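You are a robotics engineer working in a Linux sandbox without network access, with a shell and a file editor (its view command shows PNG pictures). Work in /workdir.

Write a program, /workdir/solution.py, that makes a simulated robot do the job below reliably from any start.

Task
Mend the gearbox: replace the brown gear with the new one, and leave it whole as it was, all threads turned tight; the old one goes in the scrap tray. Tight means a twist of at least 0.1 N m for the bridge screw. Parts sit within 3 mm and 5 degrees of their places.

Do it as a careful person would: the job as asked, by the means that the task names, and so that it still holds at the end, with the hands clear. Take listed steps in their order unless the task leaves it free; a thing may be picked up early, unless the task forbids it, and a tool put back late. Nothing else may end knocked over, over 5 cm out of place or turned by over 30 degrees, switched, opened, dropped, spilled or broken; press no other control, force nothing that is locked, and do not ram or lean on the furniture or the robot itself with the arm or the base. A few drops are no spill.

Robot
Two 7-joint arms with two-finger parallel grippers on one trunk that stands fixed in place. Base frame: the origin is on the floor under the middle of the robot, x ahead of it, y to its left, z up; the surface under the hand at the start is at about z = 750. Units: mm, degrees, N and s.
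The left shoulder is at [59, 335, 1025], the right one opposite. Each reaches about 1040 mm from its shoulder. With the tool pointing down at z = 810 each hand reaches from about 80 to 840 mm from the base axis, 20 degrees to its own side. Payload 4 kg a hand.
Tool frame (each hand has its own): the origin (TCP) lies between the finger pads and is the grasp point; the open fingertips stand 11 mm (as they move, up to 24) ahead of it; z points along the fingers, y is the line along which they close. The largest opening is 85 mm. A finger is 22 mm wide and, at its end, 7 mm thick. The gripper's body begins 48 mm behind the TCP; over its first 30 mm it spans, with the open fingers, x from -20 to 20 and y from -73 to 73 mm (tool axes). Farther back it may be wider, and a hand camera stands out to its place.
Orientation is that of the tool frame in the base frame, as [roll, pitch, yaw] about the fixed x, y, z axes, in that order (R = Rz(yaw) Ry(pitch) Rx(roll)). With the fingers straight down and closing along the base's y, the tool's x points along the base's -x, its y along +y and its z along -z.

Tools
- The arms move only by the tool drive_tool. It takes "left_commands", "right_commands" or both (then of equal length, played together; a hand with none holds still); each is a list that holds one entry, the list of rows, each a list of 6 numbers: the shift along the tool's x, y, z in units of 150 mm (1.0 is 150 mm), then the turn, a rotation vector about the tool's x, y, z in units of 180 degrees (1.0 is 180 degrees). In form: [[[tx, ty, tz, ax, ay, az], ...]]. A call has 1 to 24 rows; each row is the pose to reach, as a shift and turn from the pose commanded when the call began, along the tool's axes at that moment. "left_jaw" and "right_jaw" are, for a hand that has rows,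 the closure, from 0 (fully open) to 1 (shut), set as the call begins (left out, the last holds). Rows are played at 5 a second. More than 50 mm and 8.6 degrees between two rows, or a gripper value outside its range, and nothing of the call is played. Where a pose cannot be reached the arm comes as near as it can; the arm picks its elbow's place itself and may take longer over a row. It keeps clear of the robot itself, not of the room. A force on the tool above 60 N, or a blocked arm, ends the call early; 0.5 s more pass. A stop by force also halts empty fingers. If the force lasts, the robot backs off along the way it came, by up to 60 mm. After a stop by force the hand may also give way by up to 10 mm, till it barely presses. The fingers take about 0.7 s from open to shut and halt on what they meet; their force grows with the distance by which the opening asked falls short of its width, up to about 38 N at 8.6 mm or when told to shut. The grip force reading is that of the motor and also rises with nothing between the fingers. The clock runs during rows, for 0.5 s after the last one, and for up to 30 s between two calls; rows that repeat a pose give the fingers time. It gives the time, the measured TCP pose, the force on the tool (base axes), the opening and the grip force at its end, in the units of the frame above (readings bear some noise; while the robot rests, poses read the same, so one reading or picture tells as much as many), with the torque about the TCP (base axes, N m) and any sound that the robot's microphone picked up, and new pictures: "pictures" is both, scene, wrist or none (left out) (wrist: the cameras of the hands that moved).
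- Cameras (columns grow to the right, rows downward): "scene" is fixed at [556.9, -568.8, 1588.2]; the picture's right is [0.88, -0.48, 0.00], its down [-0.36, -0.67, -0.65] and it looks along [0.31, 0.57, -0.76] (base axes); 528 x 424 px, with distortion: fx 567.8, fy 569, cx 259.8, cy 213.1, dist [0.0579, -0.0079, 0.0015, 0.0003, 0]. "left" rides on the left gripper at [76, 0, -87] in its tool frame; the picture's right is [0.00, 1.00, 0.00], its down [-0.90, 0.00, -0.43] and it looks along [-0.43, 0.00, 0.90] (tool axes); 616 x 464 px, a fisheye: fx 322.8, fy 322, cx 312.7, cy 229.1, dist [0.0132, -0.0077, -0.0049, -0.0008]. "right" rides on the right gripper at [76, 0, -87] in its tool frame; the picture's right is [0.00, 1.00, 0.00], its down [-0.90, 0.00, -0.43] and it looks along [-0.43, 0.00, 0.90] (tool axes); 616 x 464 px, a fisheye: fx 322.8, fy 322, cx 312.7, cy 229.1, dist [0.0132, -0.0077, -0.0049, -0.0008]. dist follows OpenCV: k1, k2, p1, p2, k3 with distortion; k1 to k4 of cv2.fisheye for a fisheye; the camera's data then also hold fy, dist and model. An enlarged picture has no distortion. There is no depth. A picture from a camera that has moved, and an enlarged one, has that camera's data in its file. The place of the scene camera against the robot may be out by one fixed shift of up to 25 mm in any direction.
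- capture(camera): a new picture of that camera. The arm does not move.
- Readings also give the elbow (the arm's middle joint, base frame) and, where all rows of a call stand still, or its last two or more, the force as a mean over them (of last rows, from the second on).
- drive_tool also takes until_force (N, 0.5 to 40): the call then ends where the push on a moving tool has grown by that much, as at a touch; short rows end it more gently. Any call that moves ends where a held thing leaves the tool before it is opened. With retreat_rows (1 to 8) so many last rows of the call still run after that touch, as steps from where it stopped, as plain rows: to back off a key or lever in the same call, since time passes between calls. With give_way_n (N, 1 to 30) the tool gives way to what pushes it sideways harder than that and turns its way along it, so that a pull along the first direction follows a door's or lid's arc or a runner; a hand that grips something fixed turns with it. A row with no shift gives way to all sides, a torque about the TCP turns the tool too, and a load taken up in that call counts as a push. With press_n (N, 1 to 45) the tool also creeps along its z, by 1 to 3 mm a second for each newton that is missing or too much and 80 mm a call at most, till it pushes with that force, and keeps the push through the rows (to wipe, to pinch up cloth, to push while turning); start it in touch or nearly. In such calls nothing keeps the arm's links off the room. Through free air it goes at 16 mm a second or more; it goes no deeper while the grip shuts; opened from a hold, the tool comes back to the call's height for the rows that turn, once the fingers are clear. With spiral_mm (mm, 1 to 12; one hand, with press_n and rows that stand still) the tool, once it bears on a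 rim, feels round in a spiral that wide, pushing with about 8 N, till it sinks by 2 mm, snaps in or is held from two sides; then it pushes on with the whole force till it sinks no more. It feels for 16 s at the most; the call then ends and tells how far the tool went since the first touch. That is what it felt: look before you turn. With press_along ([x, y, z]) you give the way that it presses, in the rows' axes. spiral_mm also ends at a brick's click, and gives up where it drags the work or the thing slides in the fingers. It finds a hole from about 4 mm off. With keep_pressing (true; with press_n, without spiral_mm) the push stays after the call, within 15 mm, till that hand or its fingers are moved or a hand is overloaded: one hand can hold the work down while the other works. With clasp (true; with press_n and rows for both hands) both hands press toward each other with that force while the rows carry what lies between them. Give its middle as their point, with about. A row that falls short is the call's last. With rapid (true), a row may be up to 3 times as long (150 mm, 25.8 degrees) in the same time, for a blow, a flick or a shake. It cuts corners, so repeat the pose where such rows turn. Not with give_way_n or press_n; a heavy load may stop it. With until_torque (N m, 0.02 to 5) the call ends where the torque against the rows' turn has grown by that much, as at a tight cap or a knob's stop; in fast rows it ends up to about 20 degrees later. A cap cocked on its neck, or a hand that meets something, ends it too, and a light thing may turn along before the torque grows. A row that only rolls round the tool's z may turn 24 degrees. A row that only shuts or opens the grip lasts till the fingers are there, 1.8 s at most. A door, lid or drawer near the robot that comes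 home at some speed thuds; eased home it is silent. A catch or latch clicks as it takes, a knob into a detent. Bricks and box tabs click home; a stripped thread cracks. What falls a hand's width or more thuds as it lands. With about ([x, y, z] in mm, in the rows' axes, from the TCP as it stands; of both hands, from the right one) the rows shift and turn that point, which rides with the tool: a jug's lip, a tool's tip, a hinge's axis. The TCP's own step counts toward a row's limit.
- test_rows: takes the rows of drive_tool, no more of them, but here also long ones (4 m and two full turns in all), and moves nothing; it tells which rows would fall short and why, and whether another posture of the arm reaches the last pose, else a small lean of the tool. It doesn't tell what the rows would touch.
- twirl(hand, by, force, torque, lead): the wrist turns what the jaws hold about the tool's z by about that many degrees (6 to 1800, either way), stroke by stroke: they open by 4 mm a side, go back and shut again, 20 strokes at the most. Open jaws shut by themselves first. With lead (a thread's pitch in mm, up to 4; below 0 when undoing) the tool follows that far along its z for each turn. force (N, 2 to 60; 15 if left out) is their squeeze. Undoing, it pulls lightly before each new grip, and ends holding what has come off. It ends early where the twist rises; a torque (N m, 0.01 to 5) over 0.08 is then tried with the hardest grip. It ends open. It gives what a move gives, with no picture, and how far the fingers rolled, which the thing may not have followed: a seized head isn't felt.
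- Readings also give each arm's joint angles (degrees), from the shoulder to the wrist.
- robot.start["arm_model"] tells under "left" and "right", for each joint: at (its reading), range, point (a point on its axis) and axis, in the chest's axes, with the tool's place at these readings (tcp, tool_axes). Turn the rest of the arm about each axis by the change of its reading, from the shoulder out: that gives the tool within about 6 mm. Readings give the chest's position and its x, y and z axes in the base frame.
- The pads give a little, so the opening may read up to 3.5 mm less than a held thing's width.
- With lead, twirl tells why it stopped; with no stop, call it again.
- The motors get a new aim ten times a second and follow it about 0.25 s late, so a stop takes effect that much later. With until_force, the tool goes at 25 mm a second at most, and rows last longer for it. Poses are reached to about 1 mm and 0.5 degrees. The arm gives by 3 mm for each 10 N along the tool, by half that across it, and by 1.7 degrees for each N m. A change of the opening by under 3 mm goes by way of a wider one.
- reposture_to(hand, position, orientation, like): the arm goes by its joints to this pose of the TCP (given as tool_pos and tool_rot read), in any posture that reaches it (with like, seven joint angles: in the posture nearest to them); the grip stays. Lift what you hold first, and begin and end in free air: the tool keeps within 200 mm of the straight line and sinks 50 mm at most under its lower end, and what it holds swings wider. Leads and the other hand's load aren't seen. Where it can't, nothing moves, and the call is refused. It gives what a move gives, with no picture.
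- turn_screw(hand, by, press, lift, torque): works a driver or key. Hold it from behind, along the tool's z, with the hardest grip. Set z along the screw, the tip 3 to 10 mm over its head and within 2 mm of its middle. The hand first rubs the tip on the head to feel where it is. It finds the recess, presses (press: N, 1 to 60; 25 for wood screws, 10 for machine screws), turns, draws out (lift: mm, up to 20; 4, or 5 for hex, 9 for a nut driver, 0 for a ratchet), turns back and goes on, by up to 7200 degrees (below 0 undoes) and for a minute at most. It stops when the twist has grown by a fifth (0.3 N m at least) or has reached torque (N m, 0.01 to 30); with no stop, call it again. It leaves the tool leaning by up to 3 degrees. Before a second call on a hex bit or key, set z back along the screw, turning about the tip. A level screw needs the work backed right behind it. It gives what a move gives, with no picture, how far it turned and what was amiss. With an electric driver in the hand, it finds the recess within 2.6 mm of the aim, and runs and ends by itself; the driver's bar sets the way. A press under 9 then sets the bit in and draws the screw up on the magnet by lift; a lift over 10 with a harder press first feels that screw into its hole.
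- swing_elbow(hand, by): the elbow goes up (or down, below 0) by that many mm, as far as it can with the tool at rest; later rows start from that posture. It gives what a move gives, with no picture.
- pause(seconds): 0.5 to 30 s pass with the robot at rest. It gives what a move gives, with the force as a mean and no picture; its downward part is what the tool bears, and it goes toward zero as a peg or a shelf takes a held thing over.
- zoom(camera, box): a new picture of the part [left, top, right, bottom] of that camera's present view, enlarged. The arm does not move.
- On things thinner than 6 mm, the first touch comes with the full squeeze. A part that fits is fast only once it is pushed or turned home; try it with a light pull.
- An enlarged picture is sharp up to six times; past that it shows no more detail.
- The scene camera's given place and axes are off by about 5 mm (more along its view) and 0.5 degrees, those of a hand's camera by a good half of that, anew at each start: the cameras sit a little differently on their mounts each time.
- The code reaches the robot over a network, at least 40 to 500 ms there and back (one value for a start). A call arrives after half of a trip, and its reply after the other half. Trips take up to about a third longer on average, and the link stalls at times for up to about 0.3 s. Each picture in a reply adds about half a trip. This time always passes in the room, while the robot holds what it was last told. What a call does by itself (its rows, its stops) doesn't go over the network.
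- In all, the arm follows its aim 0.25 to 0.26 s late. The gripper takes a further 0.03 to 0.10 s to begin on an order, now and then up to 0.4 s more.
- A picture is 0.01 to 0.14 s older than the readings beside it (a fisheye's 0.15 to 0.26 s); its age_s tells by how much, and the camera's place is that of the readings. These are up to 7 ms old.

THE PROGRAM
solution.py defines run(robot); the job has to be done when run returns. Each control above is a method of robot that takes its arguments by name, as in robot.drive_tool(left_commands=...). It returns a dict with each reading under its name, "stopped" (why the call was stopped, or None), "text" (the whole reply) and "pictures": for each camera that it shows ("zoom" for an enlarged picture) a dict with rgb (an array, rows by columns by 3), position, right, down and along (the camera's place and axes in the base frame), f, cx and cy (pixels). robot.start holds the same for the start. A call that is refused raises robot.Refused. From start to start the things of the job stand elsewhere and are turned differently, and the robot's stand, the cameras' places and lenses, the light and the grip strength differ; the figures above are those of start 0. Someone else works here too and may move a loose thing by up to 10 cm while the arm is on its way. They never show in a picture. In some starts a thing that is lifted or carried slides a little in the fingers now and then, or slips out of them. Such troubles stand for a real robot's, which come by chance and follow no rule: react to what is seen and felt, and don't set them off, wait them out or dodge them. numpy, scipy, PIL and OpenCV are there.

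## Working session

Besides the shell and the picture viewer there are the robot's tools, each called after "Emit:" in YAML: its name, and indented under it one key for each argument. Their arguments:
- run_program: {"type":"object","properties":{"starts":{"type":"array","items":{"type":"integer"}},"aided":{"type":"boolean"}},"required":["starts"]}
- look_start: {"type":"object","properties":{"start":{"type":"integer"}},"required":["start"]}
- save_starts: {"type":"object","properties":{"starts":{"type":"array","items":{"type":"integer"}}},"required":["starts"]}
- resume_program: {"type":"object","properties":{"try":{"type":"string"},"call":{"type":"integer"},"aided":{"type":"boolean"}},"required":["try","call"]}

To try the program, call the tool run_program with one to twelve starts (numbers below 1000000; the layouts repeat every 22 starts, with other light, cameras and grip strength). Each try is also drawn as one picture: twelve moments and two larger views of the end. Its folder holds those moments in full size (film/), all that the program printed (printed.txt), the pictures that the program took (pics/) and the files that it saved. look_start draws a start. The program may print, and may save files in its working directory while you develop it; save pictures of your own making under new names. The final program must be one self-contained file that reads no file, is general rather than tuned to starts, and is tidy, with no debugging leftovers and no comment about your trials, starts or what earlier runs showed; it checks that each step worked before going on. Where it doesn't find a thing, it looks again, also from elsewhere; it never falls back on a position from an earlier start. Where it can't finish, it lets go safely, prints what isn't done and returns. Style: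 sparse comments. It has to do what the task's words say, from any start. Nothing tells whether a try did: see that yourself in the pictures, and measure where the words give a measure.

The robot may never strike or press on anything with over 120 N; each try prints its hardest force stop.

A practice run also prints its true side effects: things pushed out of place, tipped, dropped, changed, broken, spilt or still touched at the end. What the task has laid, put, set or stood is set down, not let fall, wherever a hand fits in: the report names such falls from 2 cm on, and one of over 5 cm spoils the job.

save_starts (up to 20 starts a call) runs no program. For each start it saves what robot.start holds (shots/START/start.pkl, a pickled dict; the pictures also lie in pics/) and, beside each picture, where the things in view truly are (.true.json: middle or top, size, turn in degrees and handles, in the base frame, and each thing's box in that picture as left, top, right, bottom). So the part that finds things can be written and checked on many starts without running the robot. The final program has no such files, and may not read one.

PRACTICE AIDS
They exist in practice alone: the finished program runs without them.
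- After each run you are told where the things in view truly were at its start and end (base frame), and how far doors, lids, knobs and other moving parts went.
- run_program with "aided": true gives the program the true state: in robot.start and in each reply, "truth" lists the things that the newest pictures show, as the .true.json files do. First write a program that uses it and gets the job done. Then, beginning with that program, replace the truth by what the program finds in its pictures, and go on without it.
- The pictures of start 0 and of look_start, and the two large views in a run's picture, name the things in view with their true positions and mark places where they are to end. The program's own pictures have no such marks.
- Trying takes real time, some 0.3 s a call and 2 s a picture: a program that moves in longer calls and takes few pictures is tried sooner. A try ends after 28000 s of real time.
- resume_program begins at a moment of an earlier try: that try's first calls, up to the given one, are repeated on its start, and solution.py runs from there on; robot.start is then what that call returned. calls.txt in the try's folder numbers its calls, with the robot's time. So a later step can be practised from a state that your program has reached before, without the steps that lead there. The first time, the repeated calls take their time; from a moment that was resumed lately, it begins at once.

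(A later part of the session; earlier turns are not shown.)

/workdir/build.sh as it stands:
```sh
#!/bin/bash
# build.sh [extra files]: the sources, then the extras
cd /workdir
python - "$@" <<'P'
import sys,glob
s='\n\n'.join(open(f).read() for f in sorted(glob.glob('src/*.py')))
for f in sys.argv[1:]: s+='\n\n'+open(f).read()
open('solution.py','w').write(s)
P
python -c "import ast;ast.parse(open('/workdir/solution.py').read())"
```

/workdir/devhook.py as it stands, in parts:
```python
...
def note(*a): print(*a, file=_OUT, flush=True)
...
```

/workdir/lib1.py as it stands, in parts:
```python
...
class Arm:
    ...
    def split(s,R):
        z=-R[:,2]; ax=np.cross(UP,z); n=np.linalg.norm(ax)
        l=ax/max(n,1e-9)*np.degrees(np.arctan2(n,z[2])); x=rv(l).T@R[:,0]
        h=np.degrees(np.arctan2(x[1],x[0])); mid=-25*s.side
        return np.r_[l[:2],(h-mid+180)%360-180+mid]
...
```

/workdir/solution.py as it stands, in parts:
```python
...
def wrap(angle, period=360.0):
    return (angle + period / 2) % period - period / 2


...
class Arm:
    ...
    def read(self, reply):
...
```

```bash
cd /workdir; cat src/c_vision.py src/d_parts.py
```

```text
class View:
    """A picture with its camera; mount is the camera's error (shift, turn) in its own axes."""

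    def __init__(self, picture, told, mount, tool=None, gap=85.0):
        self.data, self.told, self.mount, self.tool, self.gap = picture, told, mount, tool, gap
        self.rgb = cv2.GaussianBlur(np.asarray(picture["rgb"], np.float32), (0, 0), 0.8)

    @staticmethod
    def pose_of(picture):
        return Pose(picture["position"], np.array([picture["right"], picture["down"], picture["along"]]).T)

    def camera(self, mount=None):
        mount = self.mount if mount is None else mount
        return self.told @ Pose(mount[:3], turn(mount[3:]))

    def project(self, points, mount=None):
        d = self.data
        c = self.camera(mount).inv().at(points)
        if d.get("model") == "fisheye":
            r = np.hypot(c[..., 0], c[..., 1]) + 1e-9
            t = np.minimum(np.arctan2(r, c[..., 2]), 1.5)
            scale = t * np.polyval(np.r_[np.array(d["dist"])[::-1], 1], t * t) / r
        else:
            scale = 1 / np.maximum(c[..., 2], 1e-3)
        return c[..., :2] * scale[..., None] * [d["f"], d.get("fy", d["f"])] + [d["cx"], d["cy"]]

    def sample(self, pixels):
        u = pixels.astype(np.float32)
        return cv2.remap(self.rgb, u[..., 0], u[..., 1], cv2.INTER_LINEAR, borderMode=cv2.BORDER_REPLICATE)

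    def shows(self, points):
        """Which points lie within the picture and clear of the hand's own fingers."""
        u = self.project(points)
        h, w = self.rgb.shape[:2]
        ok = (u[..., 0] > 4) & (u[..., 0] < w - 5) & (u[..., 1] > 4) & (u[..., 1] < h - 5)
        if self.tool is not None:
            back = self.tool.inv()
            eye, p = back.at(self.camera().p), back.at(points)
            for low, high in hand_boxes(self.gap):
                a, b = (low - eye) / (p - eye + 1e-9), (high - eye) / (p - eye + 1e-9)
                enter, leave = np.minimum(a, b).max(-1), np.maximum(a, b).min(-1)
                ok &= ~((enter < leave) & (enter < 1) & (leave > 0))
        return ok

    def plan(self, plane, half, step):
        """The picture laid on a plane's x-y square: points, colours and what is really seen."""
        axis = np.arange(-half, half + step / 2, step)
        points = plane.at(np.stack(np.meshgrid(axis, axis, [0.0], indexing="ij"), -1)[:, :, 0])
        return points, self.sample(self.project(points)), self.shows(points)


def tip_reach(gap):
    """How far the fingertips stand ahead of the TCP."""
    return float(np.sqrt(57.15 ** 2 - (gap / 2 - 4.9) ** 2) - 33.0)


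def hand_boxes(gap):
    g, end = gap / 2, tip_reach(gap)
    boxes = [((-40, -75, -140), (22, 75, -55))]
    for s in (1, -1):
        for x, y0, y1, z0, z1 in ((12, -0.7, 8.5, -39, 0.7), (9, 5, 15, -39, -3), (15, 1, 27, -70, -30)):
            ys = sorted((s * (g + y0), s * (g + y1)))
            boxes.append(((-x, ys[0], end + z0), (x, ys[1], end + z1)))
    return [(np.array(a, float), np.array(b, float)) for a, b in boxes]


def hand_points(gap):
    grids = [np.meshgrid(*(np.linspace(a, b, 6) for a, b in zip(low, high))) for low, high in hand_boxes(gap)]
    return np.concatenate([np.stack(g, -1).reshape(-1, 3) for g in grids])


def stations_along(corners, step):
    """Evenly spaced places on a closed polygon, as the index of a side and the share of the way along it."""
    length = np.linalg.norm(np.roll(corners, -1, 0) - corners, axis=1)
    ends = np.cumsum(length)
    count = int(round(ends[-1] / step))
    s = (np.arange(count) + 0.5) * ends[-1] / count
    i = np.searchsorted(ends, s)
    return i, (1 - (ends[i] - s) / length[i])[:, None]


class Rim:
    """Points on a closed level edge of a part, with their outward normals.

    tint weighs the colours so that the inside is the brighter side; without it any step in colour counts.
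    Where the wall under the edge faces the camera, the edge is taken depth lower, or left out if depth is None.
    """

    def __init__(self, corners, z, step, tint=None, depth=0.0, hole=False):
        corners = np.c_[corners, np.full(len(corners), float(z))]
        i, share = stations_along(corners, step)
        side = (np.roll(corners, -1, 0) - corners)[i]
        self.points, self.tangents = corners[i] + share * side, unit(side)
        self.normals = np.cross(self.tangents, UP) * (-1 if hole else 1)
        self.tint, self.depth = tint, depth

    def seen_from(self, eye):
        facing = ((eye - self.points) * self.normals).sum(1) > 0
        if self.depth is None:
            return self.points[~facing], self.normals[~facing], self.tangents[~facing]
        return self.points - np.outer(facing * self.depth, UP), self.normals, self.tangents


def circle(radius, x=0.0, y=0.0):
    t = np.linspace(0, 2 * np.pi, 72, endpoint=False)
    return np.c_[x + radius * np.cos(t), y + radius * np.sin(t)]


def rounded(wide, long, radius):
    t = np.radians(np.linspace(0, 90, 9))
    return np.vstack([np.c_[sx * (wide / 2 - radius) + radius * np.cos(t + k * np.pi / 2),
                            sy * (long / 2 - radius) + radius * np.sin(t + k * np.pi / 2)]
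                      for k, (sx, sy) in enumerate(((1, 1), (-1, 1), (-1, -1), (1, -1)))])


def cog(teeth, flank, phase=0.0):
    """A gear's outline from (radius, half width) pairs, root to tip."""
    r, w = np.array(flank, float).T
    t = np.arcsin(w / r)
    t = (np.r_[-t, t[::-1]] + np.radians(phase) + 2 * np.pi / teeth * np.arange(teeth)[:, None]).ravel()
    r = np.tile(np.r_[r, r[::-1]], teeth)
    return np.c_[r * np.cos(t), r * np.sin(t)]


class Shape:
    """Rims, and the upright cylinders (x, y, radius, bottom, top) that may hide them."""

    def __init__(self, rims, cylinders=()):
        self.rims, self.cylinders = list(rims), list(cylinders)

    def hides(self, points, eye):
        out = np.zeros(len(points), bool)
        ray = eye - points
        for x, y, radius, bottom, top in self.cylinders:
            lo, hi = np.sort([np.clip((z - points[:, 2]) / (ray[:, 2] + 1e-9), 0, 1) for z in (bottom, top)], axis=0)
            off = points[:, :2] - [x, y]
            t = np.clip(-(off * ray[:, :2]).sum(1) / ((ray[:, :2] ** 2).sum(1) + 1e-9), lo, hi)
            own = (np.linalg.norm(off, axis=1) < radius) & (points[:, 2] > bottom - 0.1)
            crossed = (np.linalg.norm(off + t[:, None] * ray[:, :2], axis=1) < radius) & (lo < hi)
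            out |= crossed & (points[:, 2] < top - 0.5) & ~own
        return out

    def distance(self, points):
        return min(np.maximum(np.hypot(points[:, 0] - x, points[:, 1] - y) - radius, points[:, 2] - top).min()
                   for x, y, radius, _, top in self.cylinders)


def find_edges(view, shape, pose, reach, mount=None, others=()):
    """For each visible rim point: the point, the normal in the picture (mm per pixel), the edge's pixel, a weight."""
    camera = view.camera(mount).p
    eye = pose.inv().at(camera)
    found = [(np.zeros((0, 3)), np.zeros((0, 2)), np.zeros((0, 2)), np.zeros(0))]
    for rim in shape.rims:
        local, normals, tangents = rim.seen_from(eye)
        ok = view.shows(pose.at(local)) & ~shape.hides(local, eye)
        for other, place in others:
            ok &= ~other.hides((place.inv() @ pose).at(local), place.inv().at(camera))
        if not ok.any():
            continue
        local, normals, tangents = local[ok], normals[ok], tangents[ok]
        u = view.project(pose.at(local), mount)
        tangent = view.project(pose.at(local + 0.1 * tangents), mount) - u
        n = unit(np.c_[tangent[:, 1], -tangent[:, 0]])
        n *= np.sign(((view.project(pose.at(local + 0.1 * normals), mount) - u) * n).sum(1))[:, None]
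        per_mm = view.data["f"] / np.linalg.norm(local - eye, axis=1).mean()
        span = max(reach * per_mm, 2.0)
        s = np.arange(-np.ceil(span) - 1.5, np.ceil(span) + 2, 0.5)
        profile = view.sample(u[:, None] + s[None, :, None] * n[:, None])
        step, s = profile[:, :-4] - profile[:, 4:], s[2:-2]
        edge = np.linalg.norm(step, axis=2) / 1.7 if rim.tint is None else np.maximum(step @ rim.tint, 0)
        peak = (edge[:, 1:-1] >= edge[:, :-2]) & (edge[:, 1:-1] > edge[:, 2:])
        merit = peak * np.sqrt(edge[:, 1:-1]) * np.exp(-(s[1:-1] / span) ** 2)
        k, i = merit.argmax(1) + 1, np.arange(len(u))
        a, b, c = edge[i, k - 1], edge[i, k], edge[i, k + 1]
        offset = s[k] + 0.25 * np.clip((a - c) / np.minimum(a - 2 * b + c, -1e-9), -1, 1)
        found.append((local, n / per_mm, u + offset[:, None] * n, (merit.max(1) > 0) * b ** 2 / (b ** 2 + 5.0 ** 2)))
    return tuple(np.concatenate(part) for part in zip(*found))


def fit(views, shape, pose, slack, reaches=(2.5, 1.8, 1.2, 0.8, 0.6, 0.5, 0.4), mount_slack=None, others=()):
    """Draw a part's rims onto the edges in the pictures; gives its pose, the share of rim found, and the mount.

    slack is how far (mm, degrees; the part's own axes) each of the pose's six numbers is likely to be out.
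    """
    sigma = np.r_[slack, np.zeros(6) if mount_slack is None else mount_slack].astype(float)
    free = np.flatnonzero(sigma)
    x = np.zeros(12)

    def state(x):
        return pose @ Pose(x[:3], turn(x[3:6])), x[6:] + views[0].mount if mount_slack is not None else None

    def misfit(x):
        here, mount = state(x)
        return np.concatenate([((v.project(here.at(e[0]), mount) - e[2]) * e[1]).sum(1) for v, e in zip(views, edges)])

    for reach in reaches:
        edges = [find_edges(v, shape, state(x)[0], reach, state(x)[1], others) for v in views]
        weight = np.concatenate([e[3] for e in edges])
        if len(weight) < 12:
            return pose, 0.0, None
        r = misfit(x)
        J = np.stack([(misfit(x + 0.02 * np.eye(12)[i]) - r) / 0.02 for i in free], 1)
        dx = np.zeros(len(free))
        for _ in range(6):
            w = weight / (1 + ((r + J @ dx) / (0.4 * reach)) ** 2) / max(reach, 0.5) ** 2
            dx = np.linalg.solve(J.T @ (J * w[:, None]) + np.diag(sigma[free] ** -2),
                                 -J.T @ (w * r) - x[free] / sigma[free] ** 2)
        x[free] += dx
    share = float((weight * np.exp(-(misfit(x) / 0.35) ** 2)).mean())
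    return state(x)[0], share, state(x)[1]
# The gearbox's own frame: origin in the middle of the bridge's top, y along the bridge towards the motor.
SCREWS = (72.0, -72.0)
MOTOR_SHAFT, MIDDLE_AXLE, OUTPUT_AXLE = 44.0, 4.0, -34.0
PLATE_TOP, AXLE_TOP, BOARD_TOP = -39.0, -1.0, -91.0
PINION_FLANK = ((9.5, 1.3), (11.3, 1.5), (12.3, 1.2), (13.5, 0.55))
WHEEL_FLANK = np.array(((-2.28, 1.87), (-1.0, 1.71), (0.0, 1.36), (1.66, 0.55)))
RED, BRIGHT = np.array([1.0, -1.0, 0.0]), np.array([0.3, 0.3, 0.4])

BRIDGE = Shape(
    [Rim(rounded(21.9, 162.0, 6.3), -0.1, 2, RED, 5.2)]
    + [Rim(circle(3.2, 0, y), 0, 1, RED, hole=True) for y in (MIDDLE_AXLE, OUTPUT_AXLE)],
    [(0, y, 6.5, 0, 10) for y in SCREWS] + [(0, y, 8.5, 0, 12) for y in (21, 30, 39)]
    + [(0, y, 12.5, -6, 0) for y in range(-70, 71, 5)])
BRIDGE.name, BRIDGE.width = "bridge", 22.0
PLATE = Rim(rounded(71.7, 171.7, 5.0), PLATE_TOP - 0.2, 2, np.array([1.0, 0.0, 0.0]), None)
WHEELS = [(0, MIDDLE_AXLE, 30, -37, -29), (0, OUTPUT_AXLE, 28, -27, -19)]
GEARBOX = Shape(BRIDGE.rims + [PLATE], BRIDGE.cylinders + WHEELS)
FRAME = Shape(
    [PLATE] + [Rim(circle(3.0, 0, y), -6, 1, -RED + BRIGHT, hole=True) for y in SCREWS],
    [(0, y, 6.5, PLATE_TOP, -6) for y in SCREWS] + [(0, MOTOR_SHAFT, 14, PLATE_TOP, -28)]
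    + [(0, y, 3.5, PLATE_TOP, AXLE_TOP) for y in (MIDDLE_AXLE, OUTPUT_AXLE)])


def redness(colours):
    return (colours[..., 0] - colours[..., 1]) / (colours[..., 0] + colours[..., 1] + 10)


def blueness(colours):
    return (colours[..., 2] - colours[..., 0]) / (colours[..., 2] + colours[..., 0] + 10)


def paleness(colours):
    return np.log(np.minimum(colours[..., 0], 1.5 * colours[..., 2]) + 10)


def brownness(colours):
    return -2 * abs(redness(colours) - 0.24) - 0.5 * np.log(colours[..., 0] + 10)


class Gear(Shape):
    """A spur gear of module 2; the origin lies at the foot of its bore, with a tooth on the x axis."""

    def __init__(self, name, teeth, tint, likeness, hub, height, pinion, seat):
        self.name, self.teeth, self.tint, self.pinion = name, teeth, np.array(tint), pinion
        self.radius, self.face, self.likeness = teeth + 1.5, 8.0, likeness
        self.width, self.symmetry = (26.8, 90.0) if pinion else (2 * hub, 360 / teeth)
        self.seat = Pose(seat)
        rims = [Rim(cog(teeth, WHEEL_FLANK + [teeth, 0]), self.face, 1.2, self.tint, None),
                Rim(circle(hub - 0.1), height, 0.6), Rim(circle(3.45), height, 0.5, hole=True)]
        cylinders = [(0, 0, self.radius + 0.5, 0, self.face), (0, 0, hub, self.face, height)]
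        if pinion:
            cylinders.append((0, 0, 13.6, self.face, pinion))
        super().__init__(rims, cylinders)
        self.plain = Shape(rims, cylinders)
        if pinion:
            self.rims.append(Rim(cog(12, PINION_FLANK), pinion, 0.9, None, None))

    def grip(self, heading, lean):
        """The tool's pose in the gear's frame, with the fingertips' low corner just above the wheel."""
        R, back = attitude(heading, lean), lean / 8
        height = self.face + 1.5 + (11 - back) * np.sin(np.radians(lean))
        return Pose(UP * height - R @ [-back, 0, tip_reach(self.width)], R)


NEW = Gear("new gear", 28, BRIGHT, paleness, 7.0, 30.0, 20.0, (0, MIDDLE_AXLE, -37))
OLD = Gear("brown gear", 28, RED, brownness, 7.0, 30.0, 20.0, (0, MIDDLE_AXLE, -37))
BLUE = Gear("blue gear", 26, (-1.0, 0.0, 1.0), blueness, 10.0, 20.0, None, (0, OUTPUT_AXLE, -27))


def tooth_rings(view, plane, half, teeth, tint):
    """How much each point of a plane looks like the middle of a ring of teeth; the angle is teeth times their phase."""
    points, colours, seen = view.plan(plane, half + teeth + 2, 1.0)
    image = (colours @ tint).astype(np.float32)
    image = np.clip(image - cv2.GaussianBlur(image, (0, 0), 2.0), -20, 20) * seen
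    axis = np.arange(-teeth - 2, teeth + 3)
    z = axis[:, None] + 1j * axis
    ring = np.clip(2 - abs(abs(z) - teeth + 0.4), 0, 1)
    wave = ring * np.exp(1j * teeth * np.angle(z))

    def over(picture, kernel):
        return cv2.filter2D(picture, -1, kernel.astype(np.float32))[teeth + 2:-teeth - 2, teeth + 2:-teeth - 2]

    answer = over(image, wave.real) + 1j * over(image, wave.imag)
    return points[teeth + 2:-teeth - 2, teeth + 2:-teeth - 2], answer / np.sqrt(over(image ** 2 + 4, ring) * ring.sum())


def best_ring(view, plane, half, teeth, tint):
    points, score = tooth_rings(view, plane, half, teeth, tint)
    i = np.unravel_index(abs(score).argmax(), score.shape)
    return abs(score[i]), Pose(points[i], plane.R @ turn(UP * np.degrees(np.angle(score[i])) / teeth))


def tilts(most, step=7.0):
    """Turns that spread an axis evenly over a cone."""
    return [np.zeros(3)] + [k * step * np.array([np.cos(t), np.sin(t), 0]) for k in range(1, int(most / step) + 1)
                            for t in np.arange(6 * k) * np.pi / (3 * k)]


def locate_gear(views, gear, guess, half=6.0, most=0.0, slack=(3, 3, 3, 4, 4, 4), others=()):
    """A gear's pose and the share of its rims found, from a guess up to half (mm) and most (degrees) off."""
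    face = Pose(UP * gear.face)
    starts = [best_ring(views[0], (guess @ face).moved(0, by), half, gear.teeth, gear.tint) for by in tilts(most)]
    top = max(score for score, _ in starts)
    fits = [fit(views, gear.plain, ring @ face.inv(), slack, (2.0, 1.4, 1.0, 0.6), others=others)[:2]
            for score, ring in starts if score > 0.6 * top]
    pose, share = max(fits, key=lambda f: f[1], default=(guess, 0.0))
    if gear.pinion:
        phase = (pose.inv() @ best_ring(views[0], pose @ Pose(UP * gear.pinion), 0, 12, BRIGHT)[1]).yaw
        pose = pose @ Pose.level((0, 0, 0), min(np.arange(-3, 4) * 360 / 28, key=lambda a: abs(wrap(a - phase, 30))))
    return fit(views, gear, pose, slack, (0.8, 0.6, 0.5, 0.4), others=others)[:2]


def red_oblongs(view, plane, half, widths, lengths):
    """The poses, with y along them, of red patches on a plane whose size lies within these bounds."""
    points, colours, seen = view.plan(plane, half, 1.0)
    mask = cv2.morphologyEx(((redness(colours) > 0.42) & seen).astype(np.uint8), cv2.MORPH_OPEN, np.ones((3, 3)))
    count, labels = cv2.connectedComponents(mask)
    found = []
    for label in range(1, count):
        middle, size, angle = cv2.minAreaRect(points[labels == label][:, :2].astype(np.float32))
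        if widths[0] < min(size) < widths[1] and lengths[0] < max(size) < lengths[1]:
            found.append(Pose.level((*middle, plane.p[2]), angle + 90 * (size[0] > size[1])))
    return found


def bare_board(view, plane, half):
    """A plane's points, which of them show the blue-green board, and which are seen at all."""
    points, colours, seen = view.plan(plane, half, 1.0)
    hue = blueness(colours)
    bare = abs(hue - np.percentile(hue[seen], 80)) < 0.11
    return points, cv2.morphologyEx(bare.astype(np.uint8), cv2.MORPH_CLOSE, np.ones((5, 5))) > 0, seen


def find_rests(view, plane, half):
    """The middle between the two bars that the bridge is laid on."""
    points, bare, seen = bare_board(view, plane, half)
    x, y = np.abs(np.mgrid[-23:24, -61:62])
    bars = (x <= 15) & (abs(y - 50) <= 3)
    around = (x <= 23) & (abs(y - 50) <= 11) & ~((x <= 18) & (abs(y - 50) <= 6))
    match = np.minimum(*(cv2.filter2D((where & seen).astype(np.float32), -1, (kernel / kernel.sum()).astype(np.float32),
                                      borderType=cv2.BORDER_CONSTANT) for where, kernel in ((~bare, bars), (bare, around))))
    return points[match > match.max() - 0.03].mean(0) if match.max() > 0.65 else None


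def gear_candidates(view, plane, half, gear):
    """Where a gear may lie, the likeliest place first."""
    points, rings = tooth_rings(view, plane, half, gear.teeth, gear.tint)
    _, colours, seen = view.plan(plane, half, 1.0)
    likeness = gear.likeness(colours).astype(np.float32)
    r = np.hypot(*np.mgrid[-40:41, -40:41])
    inner, outer = ((abs(r - at) < 3).astype(np.float32) for at in (gear.teeth - 7, gear.teeth + 7))
    inside, outside = (cv2.filter2D(likeness, -1, k / k.sum()) for k in (inner, outer))
    spread = np.sqrt(np.maximum(cv2.filter2D(likeness ** 2, -1, inner / inner.sum()) - inside ** 2, 0))
    score = (np.clip(inside - outside - spread, -0.3, 0.4) + cv2.dilate(abs(rings), np.ones((3, 3)))) * seen
    places = []
    while len(places) < 3 and score.max() > 0.33:
        places.append(points[np.unravel_index(score.argmax(), score.shape)])
        score[np.linalg.norm(points - places[-1], axis=2) < 30] = 0
    return places
```

```bash
cd /workdir; cat runs/042_start123/printed.txt | head -30; ls runs/042_start123; grep -n "STEP\|Could" runs/042_start123/log.txt | head -30; cat x16.py
```

```text
0: 27s; 1: 101s; 2: 105s; Could not lay the bridge aside: the bridge is held down
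Could not lay the bridge aside: the fingers met something above the bridge
3: 104s; 8: 29s; The gearbox is mended.
calls.txt
film
film.png
log.txt
pic000.pkl
pic001.pkl
pic002.pkl
pic003.pkl
pic004.pkl
pic005.pkl
pic006.pkl
pic007.pkl
pic008.pkl
pic009.pkl
pic010.pkl
pic011.pkl
pic012.pkl
pic013.pkl
pic014.pkl
pic015.pkl
pic016.pkl
pic017.pkl
pic018.pkl
pic019.pkl
pic020.pkl
pic021.pkl
pic022.pkl
pic023.pkl
pic024.pkl
pic025.pkl
pic026.pkl
pic027.pkl
pic028.pkl
pic029.pkl
pic030.pkl
pics
printed.txt
solution.py
state0.txt
state1.txt
state2.txt
state3.txt
state8.txt
1:STEP 0 find the gearbox after call 0
16:STEP 1 undo the first screw after call 12
44:STEP 2 undo the second screw after call 38
74:STEP 3 lay the bridge aside after call 66
103:STEP 3 lay the bridge aside after call 89
155:STEP 3 lay the bridge aside after call 136
216:STEP 8 put the bridge back after call 190
import os, re
_N = int(re.findall(r'start(\d+)', os.getcwd() + ' start0')[0])
_Y = {8: [1], 114: [0], 123: [1], 127: [0]}[_N]
_lf = Job.lifts_freely; _K = [0]
def lf(job):
    free = _lf(job)
    if free:
        if _K[0] in _Y: job.arm.roll(120, 0.9)
        _K[0] += 1
    return free
Job.lifts_freely = lf
_st = Job.steps
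Job.steps = lambda job: [_st(job)[i] for i in (0, 1, 2, 3, 8)]
```

```bash
cd /workdir; sed -n 74,160p runs/042_start123/log.txt | sed -E 's/ +/ /g; s/ T \[[^]]*\]//' | cut -c1-230 | sed -n '1,30p;66,87p'
```

```text
STEP 3 lay the bridge aside after call 66
 #67 233.3 r n1 [645.3 -50.4 909.8] e [-0.12 -0.15 -0.14] [ 0. -0. 0.] F [-0.9 1. 1.3] gap 16.5 0.0 q [ 42 59 52 48 -42 87 18] 
 #68 236.6 r n10 [ 480.1 -440. 1020.6] e [ 0.09 -0. 0.56] [ 0.1 -0.1 0.3] F [-0.2 0.7 -0.4] gap 16.5 0.1 q [ 40 24 77 101 -29 67 33] 
 #69 reposture right [479.8, -440.2, 1019.4] [-19.0, 12.2, -4.5, 98.6, 0.3, 59.5, 2.7] []
 #70 246.0 l n18 [637. -98.3 947.7] e [-0.74 0.83 0.99] [-0.1 0. -0.1] F [0.6 0.9 0. ] gap 85.1 0.2 q [ 31 59 -22 31 19 82 65] 
 #71 picture 6 left
 #72 249.3 l n13 [591.2 -79.1 922.6] e [0.33 0.36 0.84] [0. 0.2 0.1] F [-0.7 0.3 -0.1] gap 85.1 0.1 q [35 35 -4 93 7 16 -6] 
 #73 picture 7 left
 #74 252.4 l n12 [ 622.6 -119.9 945.9] e [ 1.13 0.09 -0.59] [-0. -0. 0.] F [ 0. -0.1 -0.2] gap 85.1 0.0 q [ 42 58 13 31 -12 82 -67] 
 #75 picture 8 left
 fit BRIDGE [ 645.33 -116.66 857.28] yaw 0.23 tilt [0. 0.] moved [-0.06 5.27 6.76] 0.17 in tool [10.02 -0.12 92.2 ]
 fit GEARBOX [ 645.46 -121.59 848.49] yaw -0.21 tilt [0. 0.] moved [ 0.13 -4.92 -8.78] 0.74 [ 3.41 -1.34 -8.83 -0.37 0.02 0. ] in tool [ 14.17 -0.41 101.37]
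 #76 255.4 l n8 [551.1 58.1 937.1] e [-0.15 -0.9 2.19] [-0. 0. 0.1] F [0.4 0.5 0.1] gap 85.1 0.1 q [ 48 28 17 98 11 35 -42] 
 #77 picture 9 left
 find_rests [569.91 1.19 765.49]
 #78 259.2 l n15 [ 644.8 -130.2 909.8] e [-0.57 -0.87 1.39] [ 0.1 -0.2 -0. ] F [-0.5 0.4 0.4] gap 60.5 0.2 q [ 27 64 -23 29 6 78 54] 
 #79 picture 10 left
 fit BRIDGE [ 645.05 -122.13 848.9 ] yaw -0.05 tilt [0. 0.] moved [-0.42 -0.54 0.41] 0.78 in tool [-26.13 -0.02 55.5 ]
 #80 260.7 l n1 [ 645.5 -129.3 885.4] e [ 0.42 0.43 -0.24] [ 0.1 -0.2 -0.2] F [-0.1 -0.5 -0.6] gap 32.2 0.0 q [ 26 65 -23 32 6 74 54] 
 #81 263.5 l n11 [ 645.7 -129.2 863.3] e [ 0.51 0.43 -0.28] [ 0.1 -0.1 -0.1] F [ 0.8 -0.3 0.1] gap 32.2 0.1 q [ 26 66 -23 34 6 71 55] {'until_force': 4} 
 #82 265.0 l n3 [ 645.7 -129.2 863.2] e [ 0.51 0.43 -0.38] [ 0.1 -0.1 -0.1] F [-0.3 0.5 -0.5] gap 21.5 44.5 q [ 26 66 -23 34 6 71 55] 
 #83 268.8 l n16 [ 646.1 -129.8 882.5] e [ 0.91 -0.17 -1.08] [-0.2 0.1 0.1] F [-1.4 2.3 -4.7] gap 21.5 44.4 q [ 26 65 -23 32 6 74 54] {'until_force': 10} 
 #84 picture 11 left
 fit BRIDGE [ 645.52 -122.53 866.87] yaw -0.02 tilt [-7. 0.22] moved [ 0.09 0.08 -1.41] 0.83 in tool [-11.64 0.63 12.74]
 #85 272.4 l n14 [ 645.2 -129.7 866.7] e [-0.39 -0.39 2.75] [ 0.5 -0. 0.1] F [-1.4 0.1 2.2] gap 21.5 45.2 q [ 27 66 -22 33 7 72 54] {'until_force': 10} 
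 #86 274.5 l n2 [ 644.9 -129.5 866.8] e [-0.69 -0.19 2.85] [ 1. -0.3 0.1] F [-0.8 0. 0.2] gap 31.0 0.1 q [ 27 66 -22 33 7 72 54] 
 #87 275.5 l n1 [ 644.9 -129.5 866.8] e [-0.69 -0.19 2.85] [ 1. -0.3 0.1] F [-1.1 -0.5 -0.2] gap 37.3 0.0 q [ 27 66 -22 33 7 72 54] 
 #88 278.0 l n6 [ 646. -129.6 908.7] e [ 0.34 -0.24 -1.08] [-0. 0. 0.1] F [ 0.1 -0.2 -0.4] gap 37.3 0.0 q [ 27 65 -23 28 6 78 54] {'until_force': 20} 
 #89 282.2 l n14 [ 482.5 439.3 1015.9] e [ 2.44 -0.68 -4. ] [-0.1 0.1 0.1] F [ 0.3 0.8 -0.6] gap 37.3 0.0 q [-10 12 6 99 -2 59 5] 
STEP 3 lay the bridge aside after call 89
 #122 351.2 r n5 [ 645.7 -193.9 877.1] e [-0.28 0.38 0.1 ] [-0. 0. 0.1] F [ 0.7 0.2 -0.1] gap 10.8 44.6 q [-10 61 -61 63 51 81 108] 
 #123 352.8 r n5 [ 645.6 -193.8 878.8] e [-0.38 0.48 0.3 ] [-0. 0.1 0.1] F [-0.3 -0.3 -0.2] gap 10.8 44.4 q [-10 61 -61 63 51 81 108] 
 #124 354.2 r n4 [ 645.9 -193.9 875.3] e [-0.08 0.38 0. ] [-0. 0.1 0.1] F [ 0.4 0.3 -0.4] gap 10.8 44.8 q [-10 61 -61 64 51 81 108] 
 #125 355.2 r n1 [ 645.9 -193.9 875.3] e [-0.08 0.38 0. ] [-0. 0.1 0.1] F [-0.3 -0.5 -0.4] gap 16.5 0.1 q [-10 61 -61 64 51 81 108] 
 #126 355.9 r n1 [ 646.1 -193.2 894.4] e [ 0.08 0.73 -0.3 ] [-0. 0. 0.1] F [-1.7 0.1 -0.5] gap 16.5 0.1 q [-10 60 -61 62 50 82 109] 
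 #127 357.9 r n5 [ 645.9 -194.6 895.5] e [-0.12 -0.67 0.8 ] [ 0.4 -0. -0.2] F [ 0.8 -0.7 -0.2] gap 16.5 0.0 q [ 23 47 21 64 -17 71 39] 
 #128 358.7 r n1 [ 646.8 -194.6 911.1] e [ 0.54 -0.46 0.75] [ 0.2 -0. 0.1] F [0.6 0. 0.3] gap 16.5 0.1 q [ 22 47 21 62 -16 73 38] 
 #129 361.6 r n8 [ 480.3 -440.4 1020.4] e [ 0.28 -0.37 0.37] [ 0.2 -0. -0.2] F [ 0.1 0.6 -0.7] gap 16.5 0.0 q [ 17 13 41 100 -12 60 15] 
 #130 366.2 l n16 [ 640.6 -132.4 909.6] e [-5.18 -2.81 0.56] [-0.3 0.2 -0.2] F [-0.3 0.7 -0.4] gap 60.1 0.1 q [ 27 64 -21 30 4 77 55] 
 #131 picture 18 left
 fit BRIDGE [ 645.7 -122.25 849.59] yaw 0.08 tilt [-0.04 0.01] moved [-0.27 -0.37 0.33] 0.86 in tool [-28.46 -5.17 54.1 ]
 #132 367.4 l n1 [ 641.8 -132.1 887.5] e [-3.59 -2.04 1.05] [-0.2 0.2 -0.1] F [0.1 1.4 0.6] gap 32.4 0.0 q [ 27 64 -21 33 4 74 55] 
 #133 370.4 l n12 [ 642. -131.8 864.5] e [-2.79 -1.44 0.11] [-0.2 0.1 -0.1] F [-0.2 0.6 -0.1] gap 32.4 0.1 q [ 27 65 -21 35 4 71 55] {'until_force': 4} 
 #134 371.4 l n1 [ 642.2 -131.7 865.7] e [-2.59 -1.34 1.31] [-0.2 0.1 -0.1] F [-0.1 0.7 -0.3] gap 38.4 0.1 q [ 27 65 -21 35 4 71 55] 
 #135 373.8 l n6 [ 642.1 -132. 911.3] e [-2.19 -1.34 1.06] [-0.2 0. -0.1] F [-0.5 0.5 -0.6] gap 38.4 0.1 q [ 27 64 -21 29 4 78 54] {'until_force': 20} 
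 #136 377.4 l n14 [ 478.9 441.5 1017.2] e [-1.07 1.46 -2.73] [-0.2 0.1 -0. ] F [ 1. -0.4 -0.3] gap 38.4 0.0 q [ -9 12 8 100 -3 59 6] 
STEP 3 lay the bridge aside after call 136
 #137 381.0 l n15 [ 580. -120.9 1019. ] e [-1.67 0.18 3.03] [0. 0.2 0.1] F [ 0.4 0. -0.8] gap 85.2 0.0 q [ 49 42 -1 54 21 68 -54] 
 #138 picture 19 left
 #139 385.2 l n17 [ 629.1 -106.3 978.1] e [-0.94 -0.02 0.07] [-0.2 0.1 0.1] F [0.4 0.8 0.7] gap 85.2 0.1 q [ 32 60 -26 25 23 88 64] 
 #140 picture 20 left
 #141 388.5 l n13 [576.3 -69.4 949.7] e [-1.64 0.11 0.86] [-0. 0.1 0.1] F [-0.6 0.5 -0.5] gap 85.2 0.0 q [ 34 31 -6 98 13 13 -11] 
```

```bash
cd /workdir; sed -n 103,139p runs/042_start123/log.txt | sed -E 's/ +/ /g; s/ T \[[^]]*\]//' | cut -c1-250
```

```text
STEP 3 lay the bridge aside after call 89
 #90 286.6 l n15 [ 580.1 -122.1 1016.4] e [-1.57 -0.99 0.5 ] [0. 0. 0.] F [0.2 1. 0.1] gap 85.1 0.1 q [ 48 43 -2 54 22 68 -55] 
 #91 picture 12 left
 #92 290.8 l n17 [ 631.8 -105. 977.2] e [ 0.76 0.61 -0.63] [-0.2 0.1 -0.1] F [ 0.7 0.3 -0.7] gap 85.1 0.1 q [ 32 60 -27 24 24 89 65] 
 #93 picture 13 left
 #94 294.1 l n13 [578.6 -68.3 946.9] e [-0.16 0.65 -1.39] [-0.1 0.1 0.1] F [ 0.1 0.1 -0.2] gap 85.1 0.0 q [ 32 31 -7 98 16 12 -14] 
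 #95 picture 14 left
 #96 297.4 l n13 [ 627. -109.1 977. ] e [-0.05 0.72 -0.77] [0.1 0. 0.1] F [-0.9 -0.5 -0.2] gap 85.1 0.0 q [ 39 58 6 26 -5 87 -69] 
 #97 picture 15 left
 fit BRIDGE [ 645.98 -121.88 849.26] yaw -0.40 tilt [-0.04 0.01] moved [ 0.01 -0.79 0.77] 0.66 in tool [ 4.7 0.4 129.99]
 #98 301.9 l n13 [ 477.8 438. 1019.1] e [-2.15 -1.95 -0.88] [-0.2 0.1 -0. ] F [-0.3 -0.4 0.7] gap 85.1 0.1 q [ -7 12 10 100 -3 59 6] 
 #99 304.9 r n12 [646.6 -47.4 913.8] e [0.8 2. 0.28] [-0.1 -0.4 -0. ] F [ 0.1 0. -0.6] gap 85.3 0.1 q [ 21 55 -14 45 12 81 -6] 
 #100 picture 16 right
 fit GEARBOX [ 645.6 -122.32 850.63] yaw -0.24 tilt [0. 0.] moved [ 0.1 -0.11 0.02] 0.86 in tool [-32.61 67.32 63.28]
 #101 306.4 r n1 [646.9 -49.2 887.9] e [ 0.81 0.91 -0.71] [-0.3 -0.1 0. ] F [0. 0.6 0.2] gap 16.2 0.0 q [ 21 56 -13 47 12 78 -6] 
 #102 307.8 r n4 [647.6 -50.6 878.3] e [ 0.95 -0.15 -0.27] [-0.2 -0. 0. ] F [0.9 0. 0.6] gap 16.2 0.0 q [ 21 56 -13 48 12 77 -6] {'until_force': 4} 
 #103 310.7 r n12 [646. -50.8 873.1] e [-0.19 -0.43 0. ] [ 0.1 -0.4 -0. ] F [0.5 0.1 3.4] gap 16.2 0.0 q [ 20 56 -13 50 12 75 -6] {'until_force': 3} ["stopped in row 12 (right hand): the force on the tool changed by as much as was asked; the commande
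 #104 311.4 r n1 [646. -51. 873.9] e [ 0.09 -0.68 -0.7 ] [-0. -0.4 -0. ] F [-0.3 0.9 0.6] gap 16.2 0.0 q [ 20 56 -13 50 12 75 -6] 
 #105 314.9 r n10 [646. -51.5 874.1] e [ 0.09 -1.18 0. ] [-0. -0.2 -0.2] F [-0.5 0.9 0.2] gap 16.2 0.1 q [ 44 62 57 52 -48 85 -128] 
 #106 321.2 r n16 [645.3 -50.3 874.8] e [-0.61 0.02 -0.2 ] [ 0.3 -0.1 0.2] F [-3.5 1.2 1.2] gap 10.9 44.8 q [ 7 67 -63 49 55 87 138] {'until_torque': 1} 
 #107 322.9 r n5 [645.9 -51. 877.3] e [-0.01 -0.68 0.3 ] [ 0.1 -0.2 0. ] F [-0.5 -0.2 -0.5] gap 10.9 44.3 q [ 7 66 -63 49 55 87 138] 
 #108 324.4 r n5 [646. -51. 878.5] e [ 0.09 -0.68 0. ] [ 0.2 -0.2 0. ] F [0.1 0. 0.1] gap 10.9 45.2 q [ 7 66 -63 48 54 87 138] 
 #109 325.8 r n4 [645.2 -50.8 875. ] e [-0.71 -0.48 -0.3 ] [0.2 0. 0.1] F [-1.8 0.3 -0.3] gap 10.9 45.1 q [ 7 67 -62 49 54 87 138] 
 #110 326.8 r n1 [646.2 -51.4 874.9] e [ 0.29 -1.08 -0.4 ] [0.2 0. 0.1] F [0.8 0.1 0.2] gap 16.2 0.1 q [ 7 67 -62 49 54 87 138] 
 #111 327.6 r n1 [646.2 -51.7 895. ] e [ 0.19 -0.91 0.15] [ 0.1 -0. 0.1] F [-0.7 -0.6 0.1] gap 16.2 0.0 q [ 8 65 -63 47 54 89 140] 
 #112 330.1 r n6 [645.6 -50.9 894.8] e [-0.41 -0.11 -0.05] [-0.1 -0.2 -0.3] F [ 0. -0.2 0. ] gap 16.2 0.1 q [ 38 56 36 49 -29 81 36] 
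 #113 330.8 r n1 [645.6 -52.2 908.7] e [-0.27 -0.95 -0.88] [ 0.1 -0.1 -0.2] F [-0.6 -0.1 0.5] gap 16.2 0.0 q [ 37 56 35 48 -29 83 36] 
 #114 332.6 r n6 [ 645.2 -194.6 911.6] e [-0. -0.92 -1.72] [ 0.2 -0.1 0. ] F [-0.1 -0.3 -0.3] gap 85.1 0.0 q [ 31 49 40 64 -30 77 31] 
 #115 picture 17 right
 fit GEARBOX [ 645.88 -122.28 850.69] yaw 0.08 tilt [0. 0.] moved [0.28 0.04 0.07] 0.81 in tool [ 31.26 -64.82 61.64]
 #116 334.1 r n1 [ 646.5 -196.3 886.7] e [ 0.44 -1.71 -1.82] [-0.2 0. 0. ] F [ 0.1 -0.2 -0.2] gap 15.9 0.0 q [ 31 51 39 65 -31 74 31] 
 #117 335.6 r n4 [ 646.1 -194.4 878.4] e [ 0.08 -0.07 -0.27] [-0.1 0. 0. ] F [-0.7 -0.6 0.2] gap 15.9 0.0 q [ 31 51 39 66 -31 73 31] {'until_force': 4} 
 #118 338.4 r n12 [ 646.1 -194.2 873.1] e [ 0.11 0.1 -0.01] [-0.2 0. 0. ] F [ 0. -0.6 0.6] gap 15.9 0.3 q [ 31 52 39 66 -31 72 31] {'until_force': 3} ["stopped in row 11 (right hand): the force on the tool changed by as much as was asked; the command
 #119 339.2 r n1 [ 645.5 -193.6 874.1] e [-0.48 0.68 -0.5 ] [-0.2 0. 0. ] F [0.3 0.8 0. ] gap 15.9 0.0 q [ 31 52 39 66 -31 72 31] 
 #120 343.4 r n11 [ 645.6 -193.4 875. ] e [-0.38 0.88 0.9 ] [ 0. 0.2 -0.3] F [-0.4 0.5 0. ] gap 15.9 0.0 q [ 42 65 78 66 -62 89 -141] 
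 #121 349.7 r n16 [ 645.7 -193.9 875.3] e [-0.28 0.38 0.3 ] [-0. 0.1 -0. ] F [-1.5 -0.6 0.2] gap 10.8 44.7 q [-10 61 -61 64 51 81 108] {'until_torque': 1} 
 #122 351.2 r n5 [ 645.7 -193.9 877.1] e [-0.28 0.38 0.1 ] [-0. 0. 0.1] F [ 0.7 0.2 -0.1] gap 10.8 44.6 q [-10 61 -61 63 51 81 108] 
```

```bash
cd /workdir; cat > stat_e.py <<'P'
import sys,glob,re,numpy as np
for run in sys.argv[1:]:
    rows=[]
    for f in sorted(glob.glob(f'runs/{run}_start*/log.txt')):
        step=-1
        for l in open(f):
            m=re.match(r'STEP (\d+)',l)
            if m: step=int(m[1])
            m=re.match(r' #(\d+) [\d.]+ (\w) n(\d+) \[([^]]*)\] e \[([^]]*)\] \[([^]]*)\] F \[([^]]*)\]',l)
            if m and 'until_force' in l and 'stopped' not in l:
                e=np.array(m[5].split(),float);F=np.array(m[7].split(),float)
                if np.linalg.norm(F)<2.7: rows.append((np.hypot(*e[:2]),step,f.split('/')[1],int(m[1]),e))
    d=np.array([r[0] for r in rows])
    print(run,len(d),np.percentile(d,[50,90,99,100]).round(2))
    for r in sorted(rows,key=lambda r:-r[0])[:8]: print('  ',r[1:], )
P
python stat_e.py 027 032 035; head -5 runs/042_start123/calls.txt | cut -c1-200; grep -h -o "stopped in row[^\"]*" runs/042_start123/log.txt | sort | uniq -c | head -5
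```

```text
027 294 [0.46 1.07 1.84 2.63]
   (2, '027_start101', 50, array([ 2.17, -1.48,  0.23]))
   (2, '027_start101', 60, array([ 2.07, -0.88, -1.46]))
   (4, '027_start107', 101, array([ 1.66, -0.84,  0.29]))
   (2, '027_start101', 62, array([ 1.67, -0.78, -1.96]))
   (7, '027_start20', 165, array([ 0.03, -1.73,  0.14]))
   (2, '027_start101', 48, array([ 1.47, -0.58, -0.87]))
   (10, '027_start106', 258, array([ 0.61, -1.41,  0.22]))
   (2, '027_start101', 54, array([ 1.44, -0.44, -0.75]))
032 256 [0.59 1.3  2.14 2.82]
   (7, '032_start112', 166, array([ 2.64, -1.  ,  0.32]))
   (9, '032_start121', 224, array([1.6 , 1.81, 0.24]))
   (8, '032_start116', 189, array([0.16, 2.36, 0.56]))
   (5, '032_start113', 111, array([0.29, 1.94, 0.71]))
   (5, '032_start120', 111, array([ 0.9 , -1.49, -0.75]))
   (5, '032_start121', 111, array([ 1.44, -0.88, -0.52]))
   (7, '032_start117', 163, array([0.35, 1.65, 0.1 ]))
   (6, '032_start112', 137, array([0.1 , 1.59, 0.97]))
035 308 [0.42 0.83 1.42 1.83]
   (10, '035_start115', 268, array([0.13, 1.83, 0.17]))
   (10, '035_start125', 265, array([-1.71,  0.52,  1.68]))
   (10, '035_start129', 271, array([-0.76,  1.27, -0.9 ]))
   (10, '035_start124', 265, array([ 0.96, -1.06, -1.04]))
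   (4, '035_start126', 101, array([-1.13,  0.71, -0.54]))
   (4, '035_start7', 101, array([-0.54, -1.13,  1.03]))
   (10, '035_start7', 245, array([-1.17, -0.27, -1.62]))
   (2, '035_start125', 50, array([-0.94,  0.57, -0.26]))
1 5.4 s drive_tool
2 6.5 s drive_tool
3 11.8 s drive_tool
4 12.8 s drive_tool
5 15.8 s drive_tool
      3 stopped in row 11 (right hand): the force on the tool changed by as much as was asked; the commanded pose now lies on the row's line, as far along as the tool g
      3 stopped in row 12 (right hand): the force on the tool changed by as much as was asked; the commanded pose now lies on the row's line, as far along as the tool g
      1 stopped in row 7 (left hand): the force on the tool changed by as much as was asked; the commanded pose now lies on the row's line, as far along as the tool got
```

```bash
cd /workdir; python - <<'P'
s=open('devhook.py').read()
old="    return ok\ndef view"
new="""    o = 'left' if s.name == 'right' else 'right'; now = np.r_[r[o + '_tool_pos'], r[o + '_tool_rot']]
    if o in _IDLE and abs(wrap(now - _IDLE[o])).max() > 0.15: note('     idle', o, wrap(now - _IDLE[o]))
    _IDLE[o] = now; _IDLE.pop(s.name, None)
    return ok
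_IDLE = {}
def view"""
assert old in s
open('devhook.py','w').write(s.replace(old,new))
P
./build.sh devhook.py; wc -l solution.py
```

```text
1261 solution.py
```

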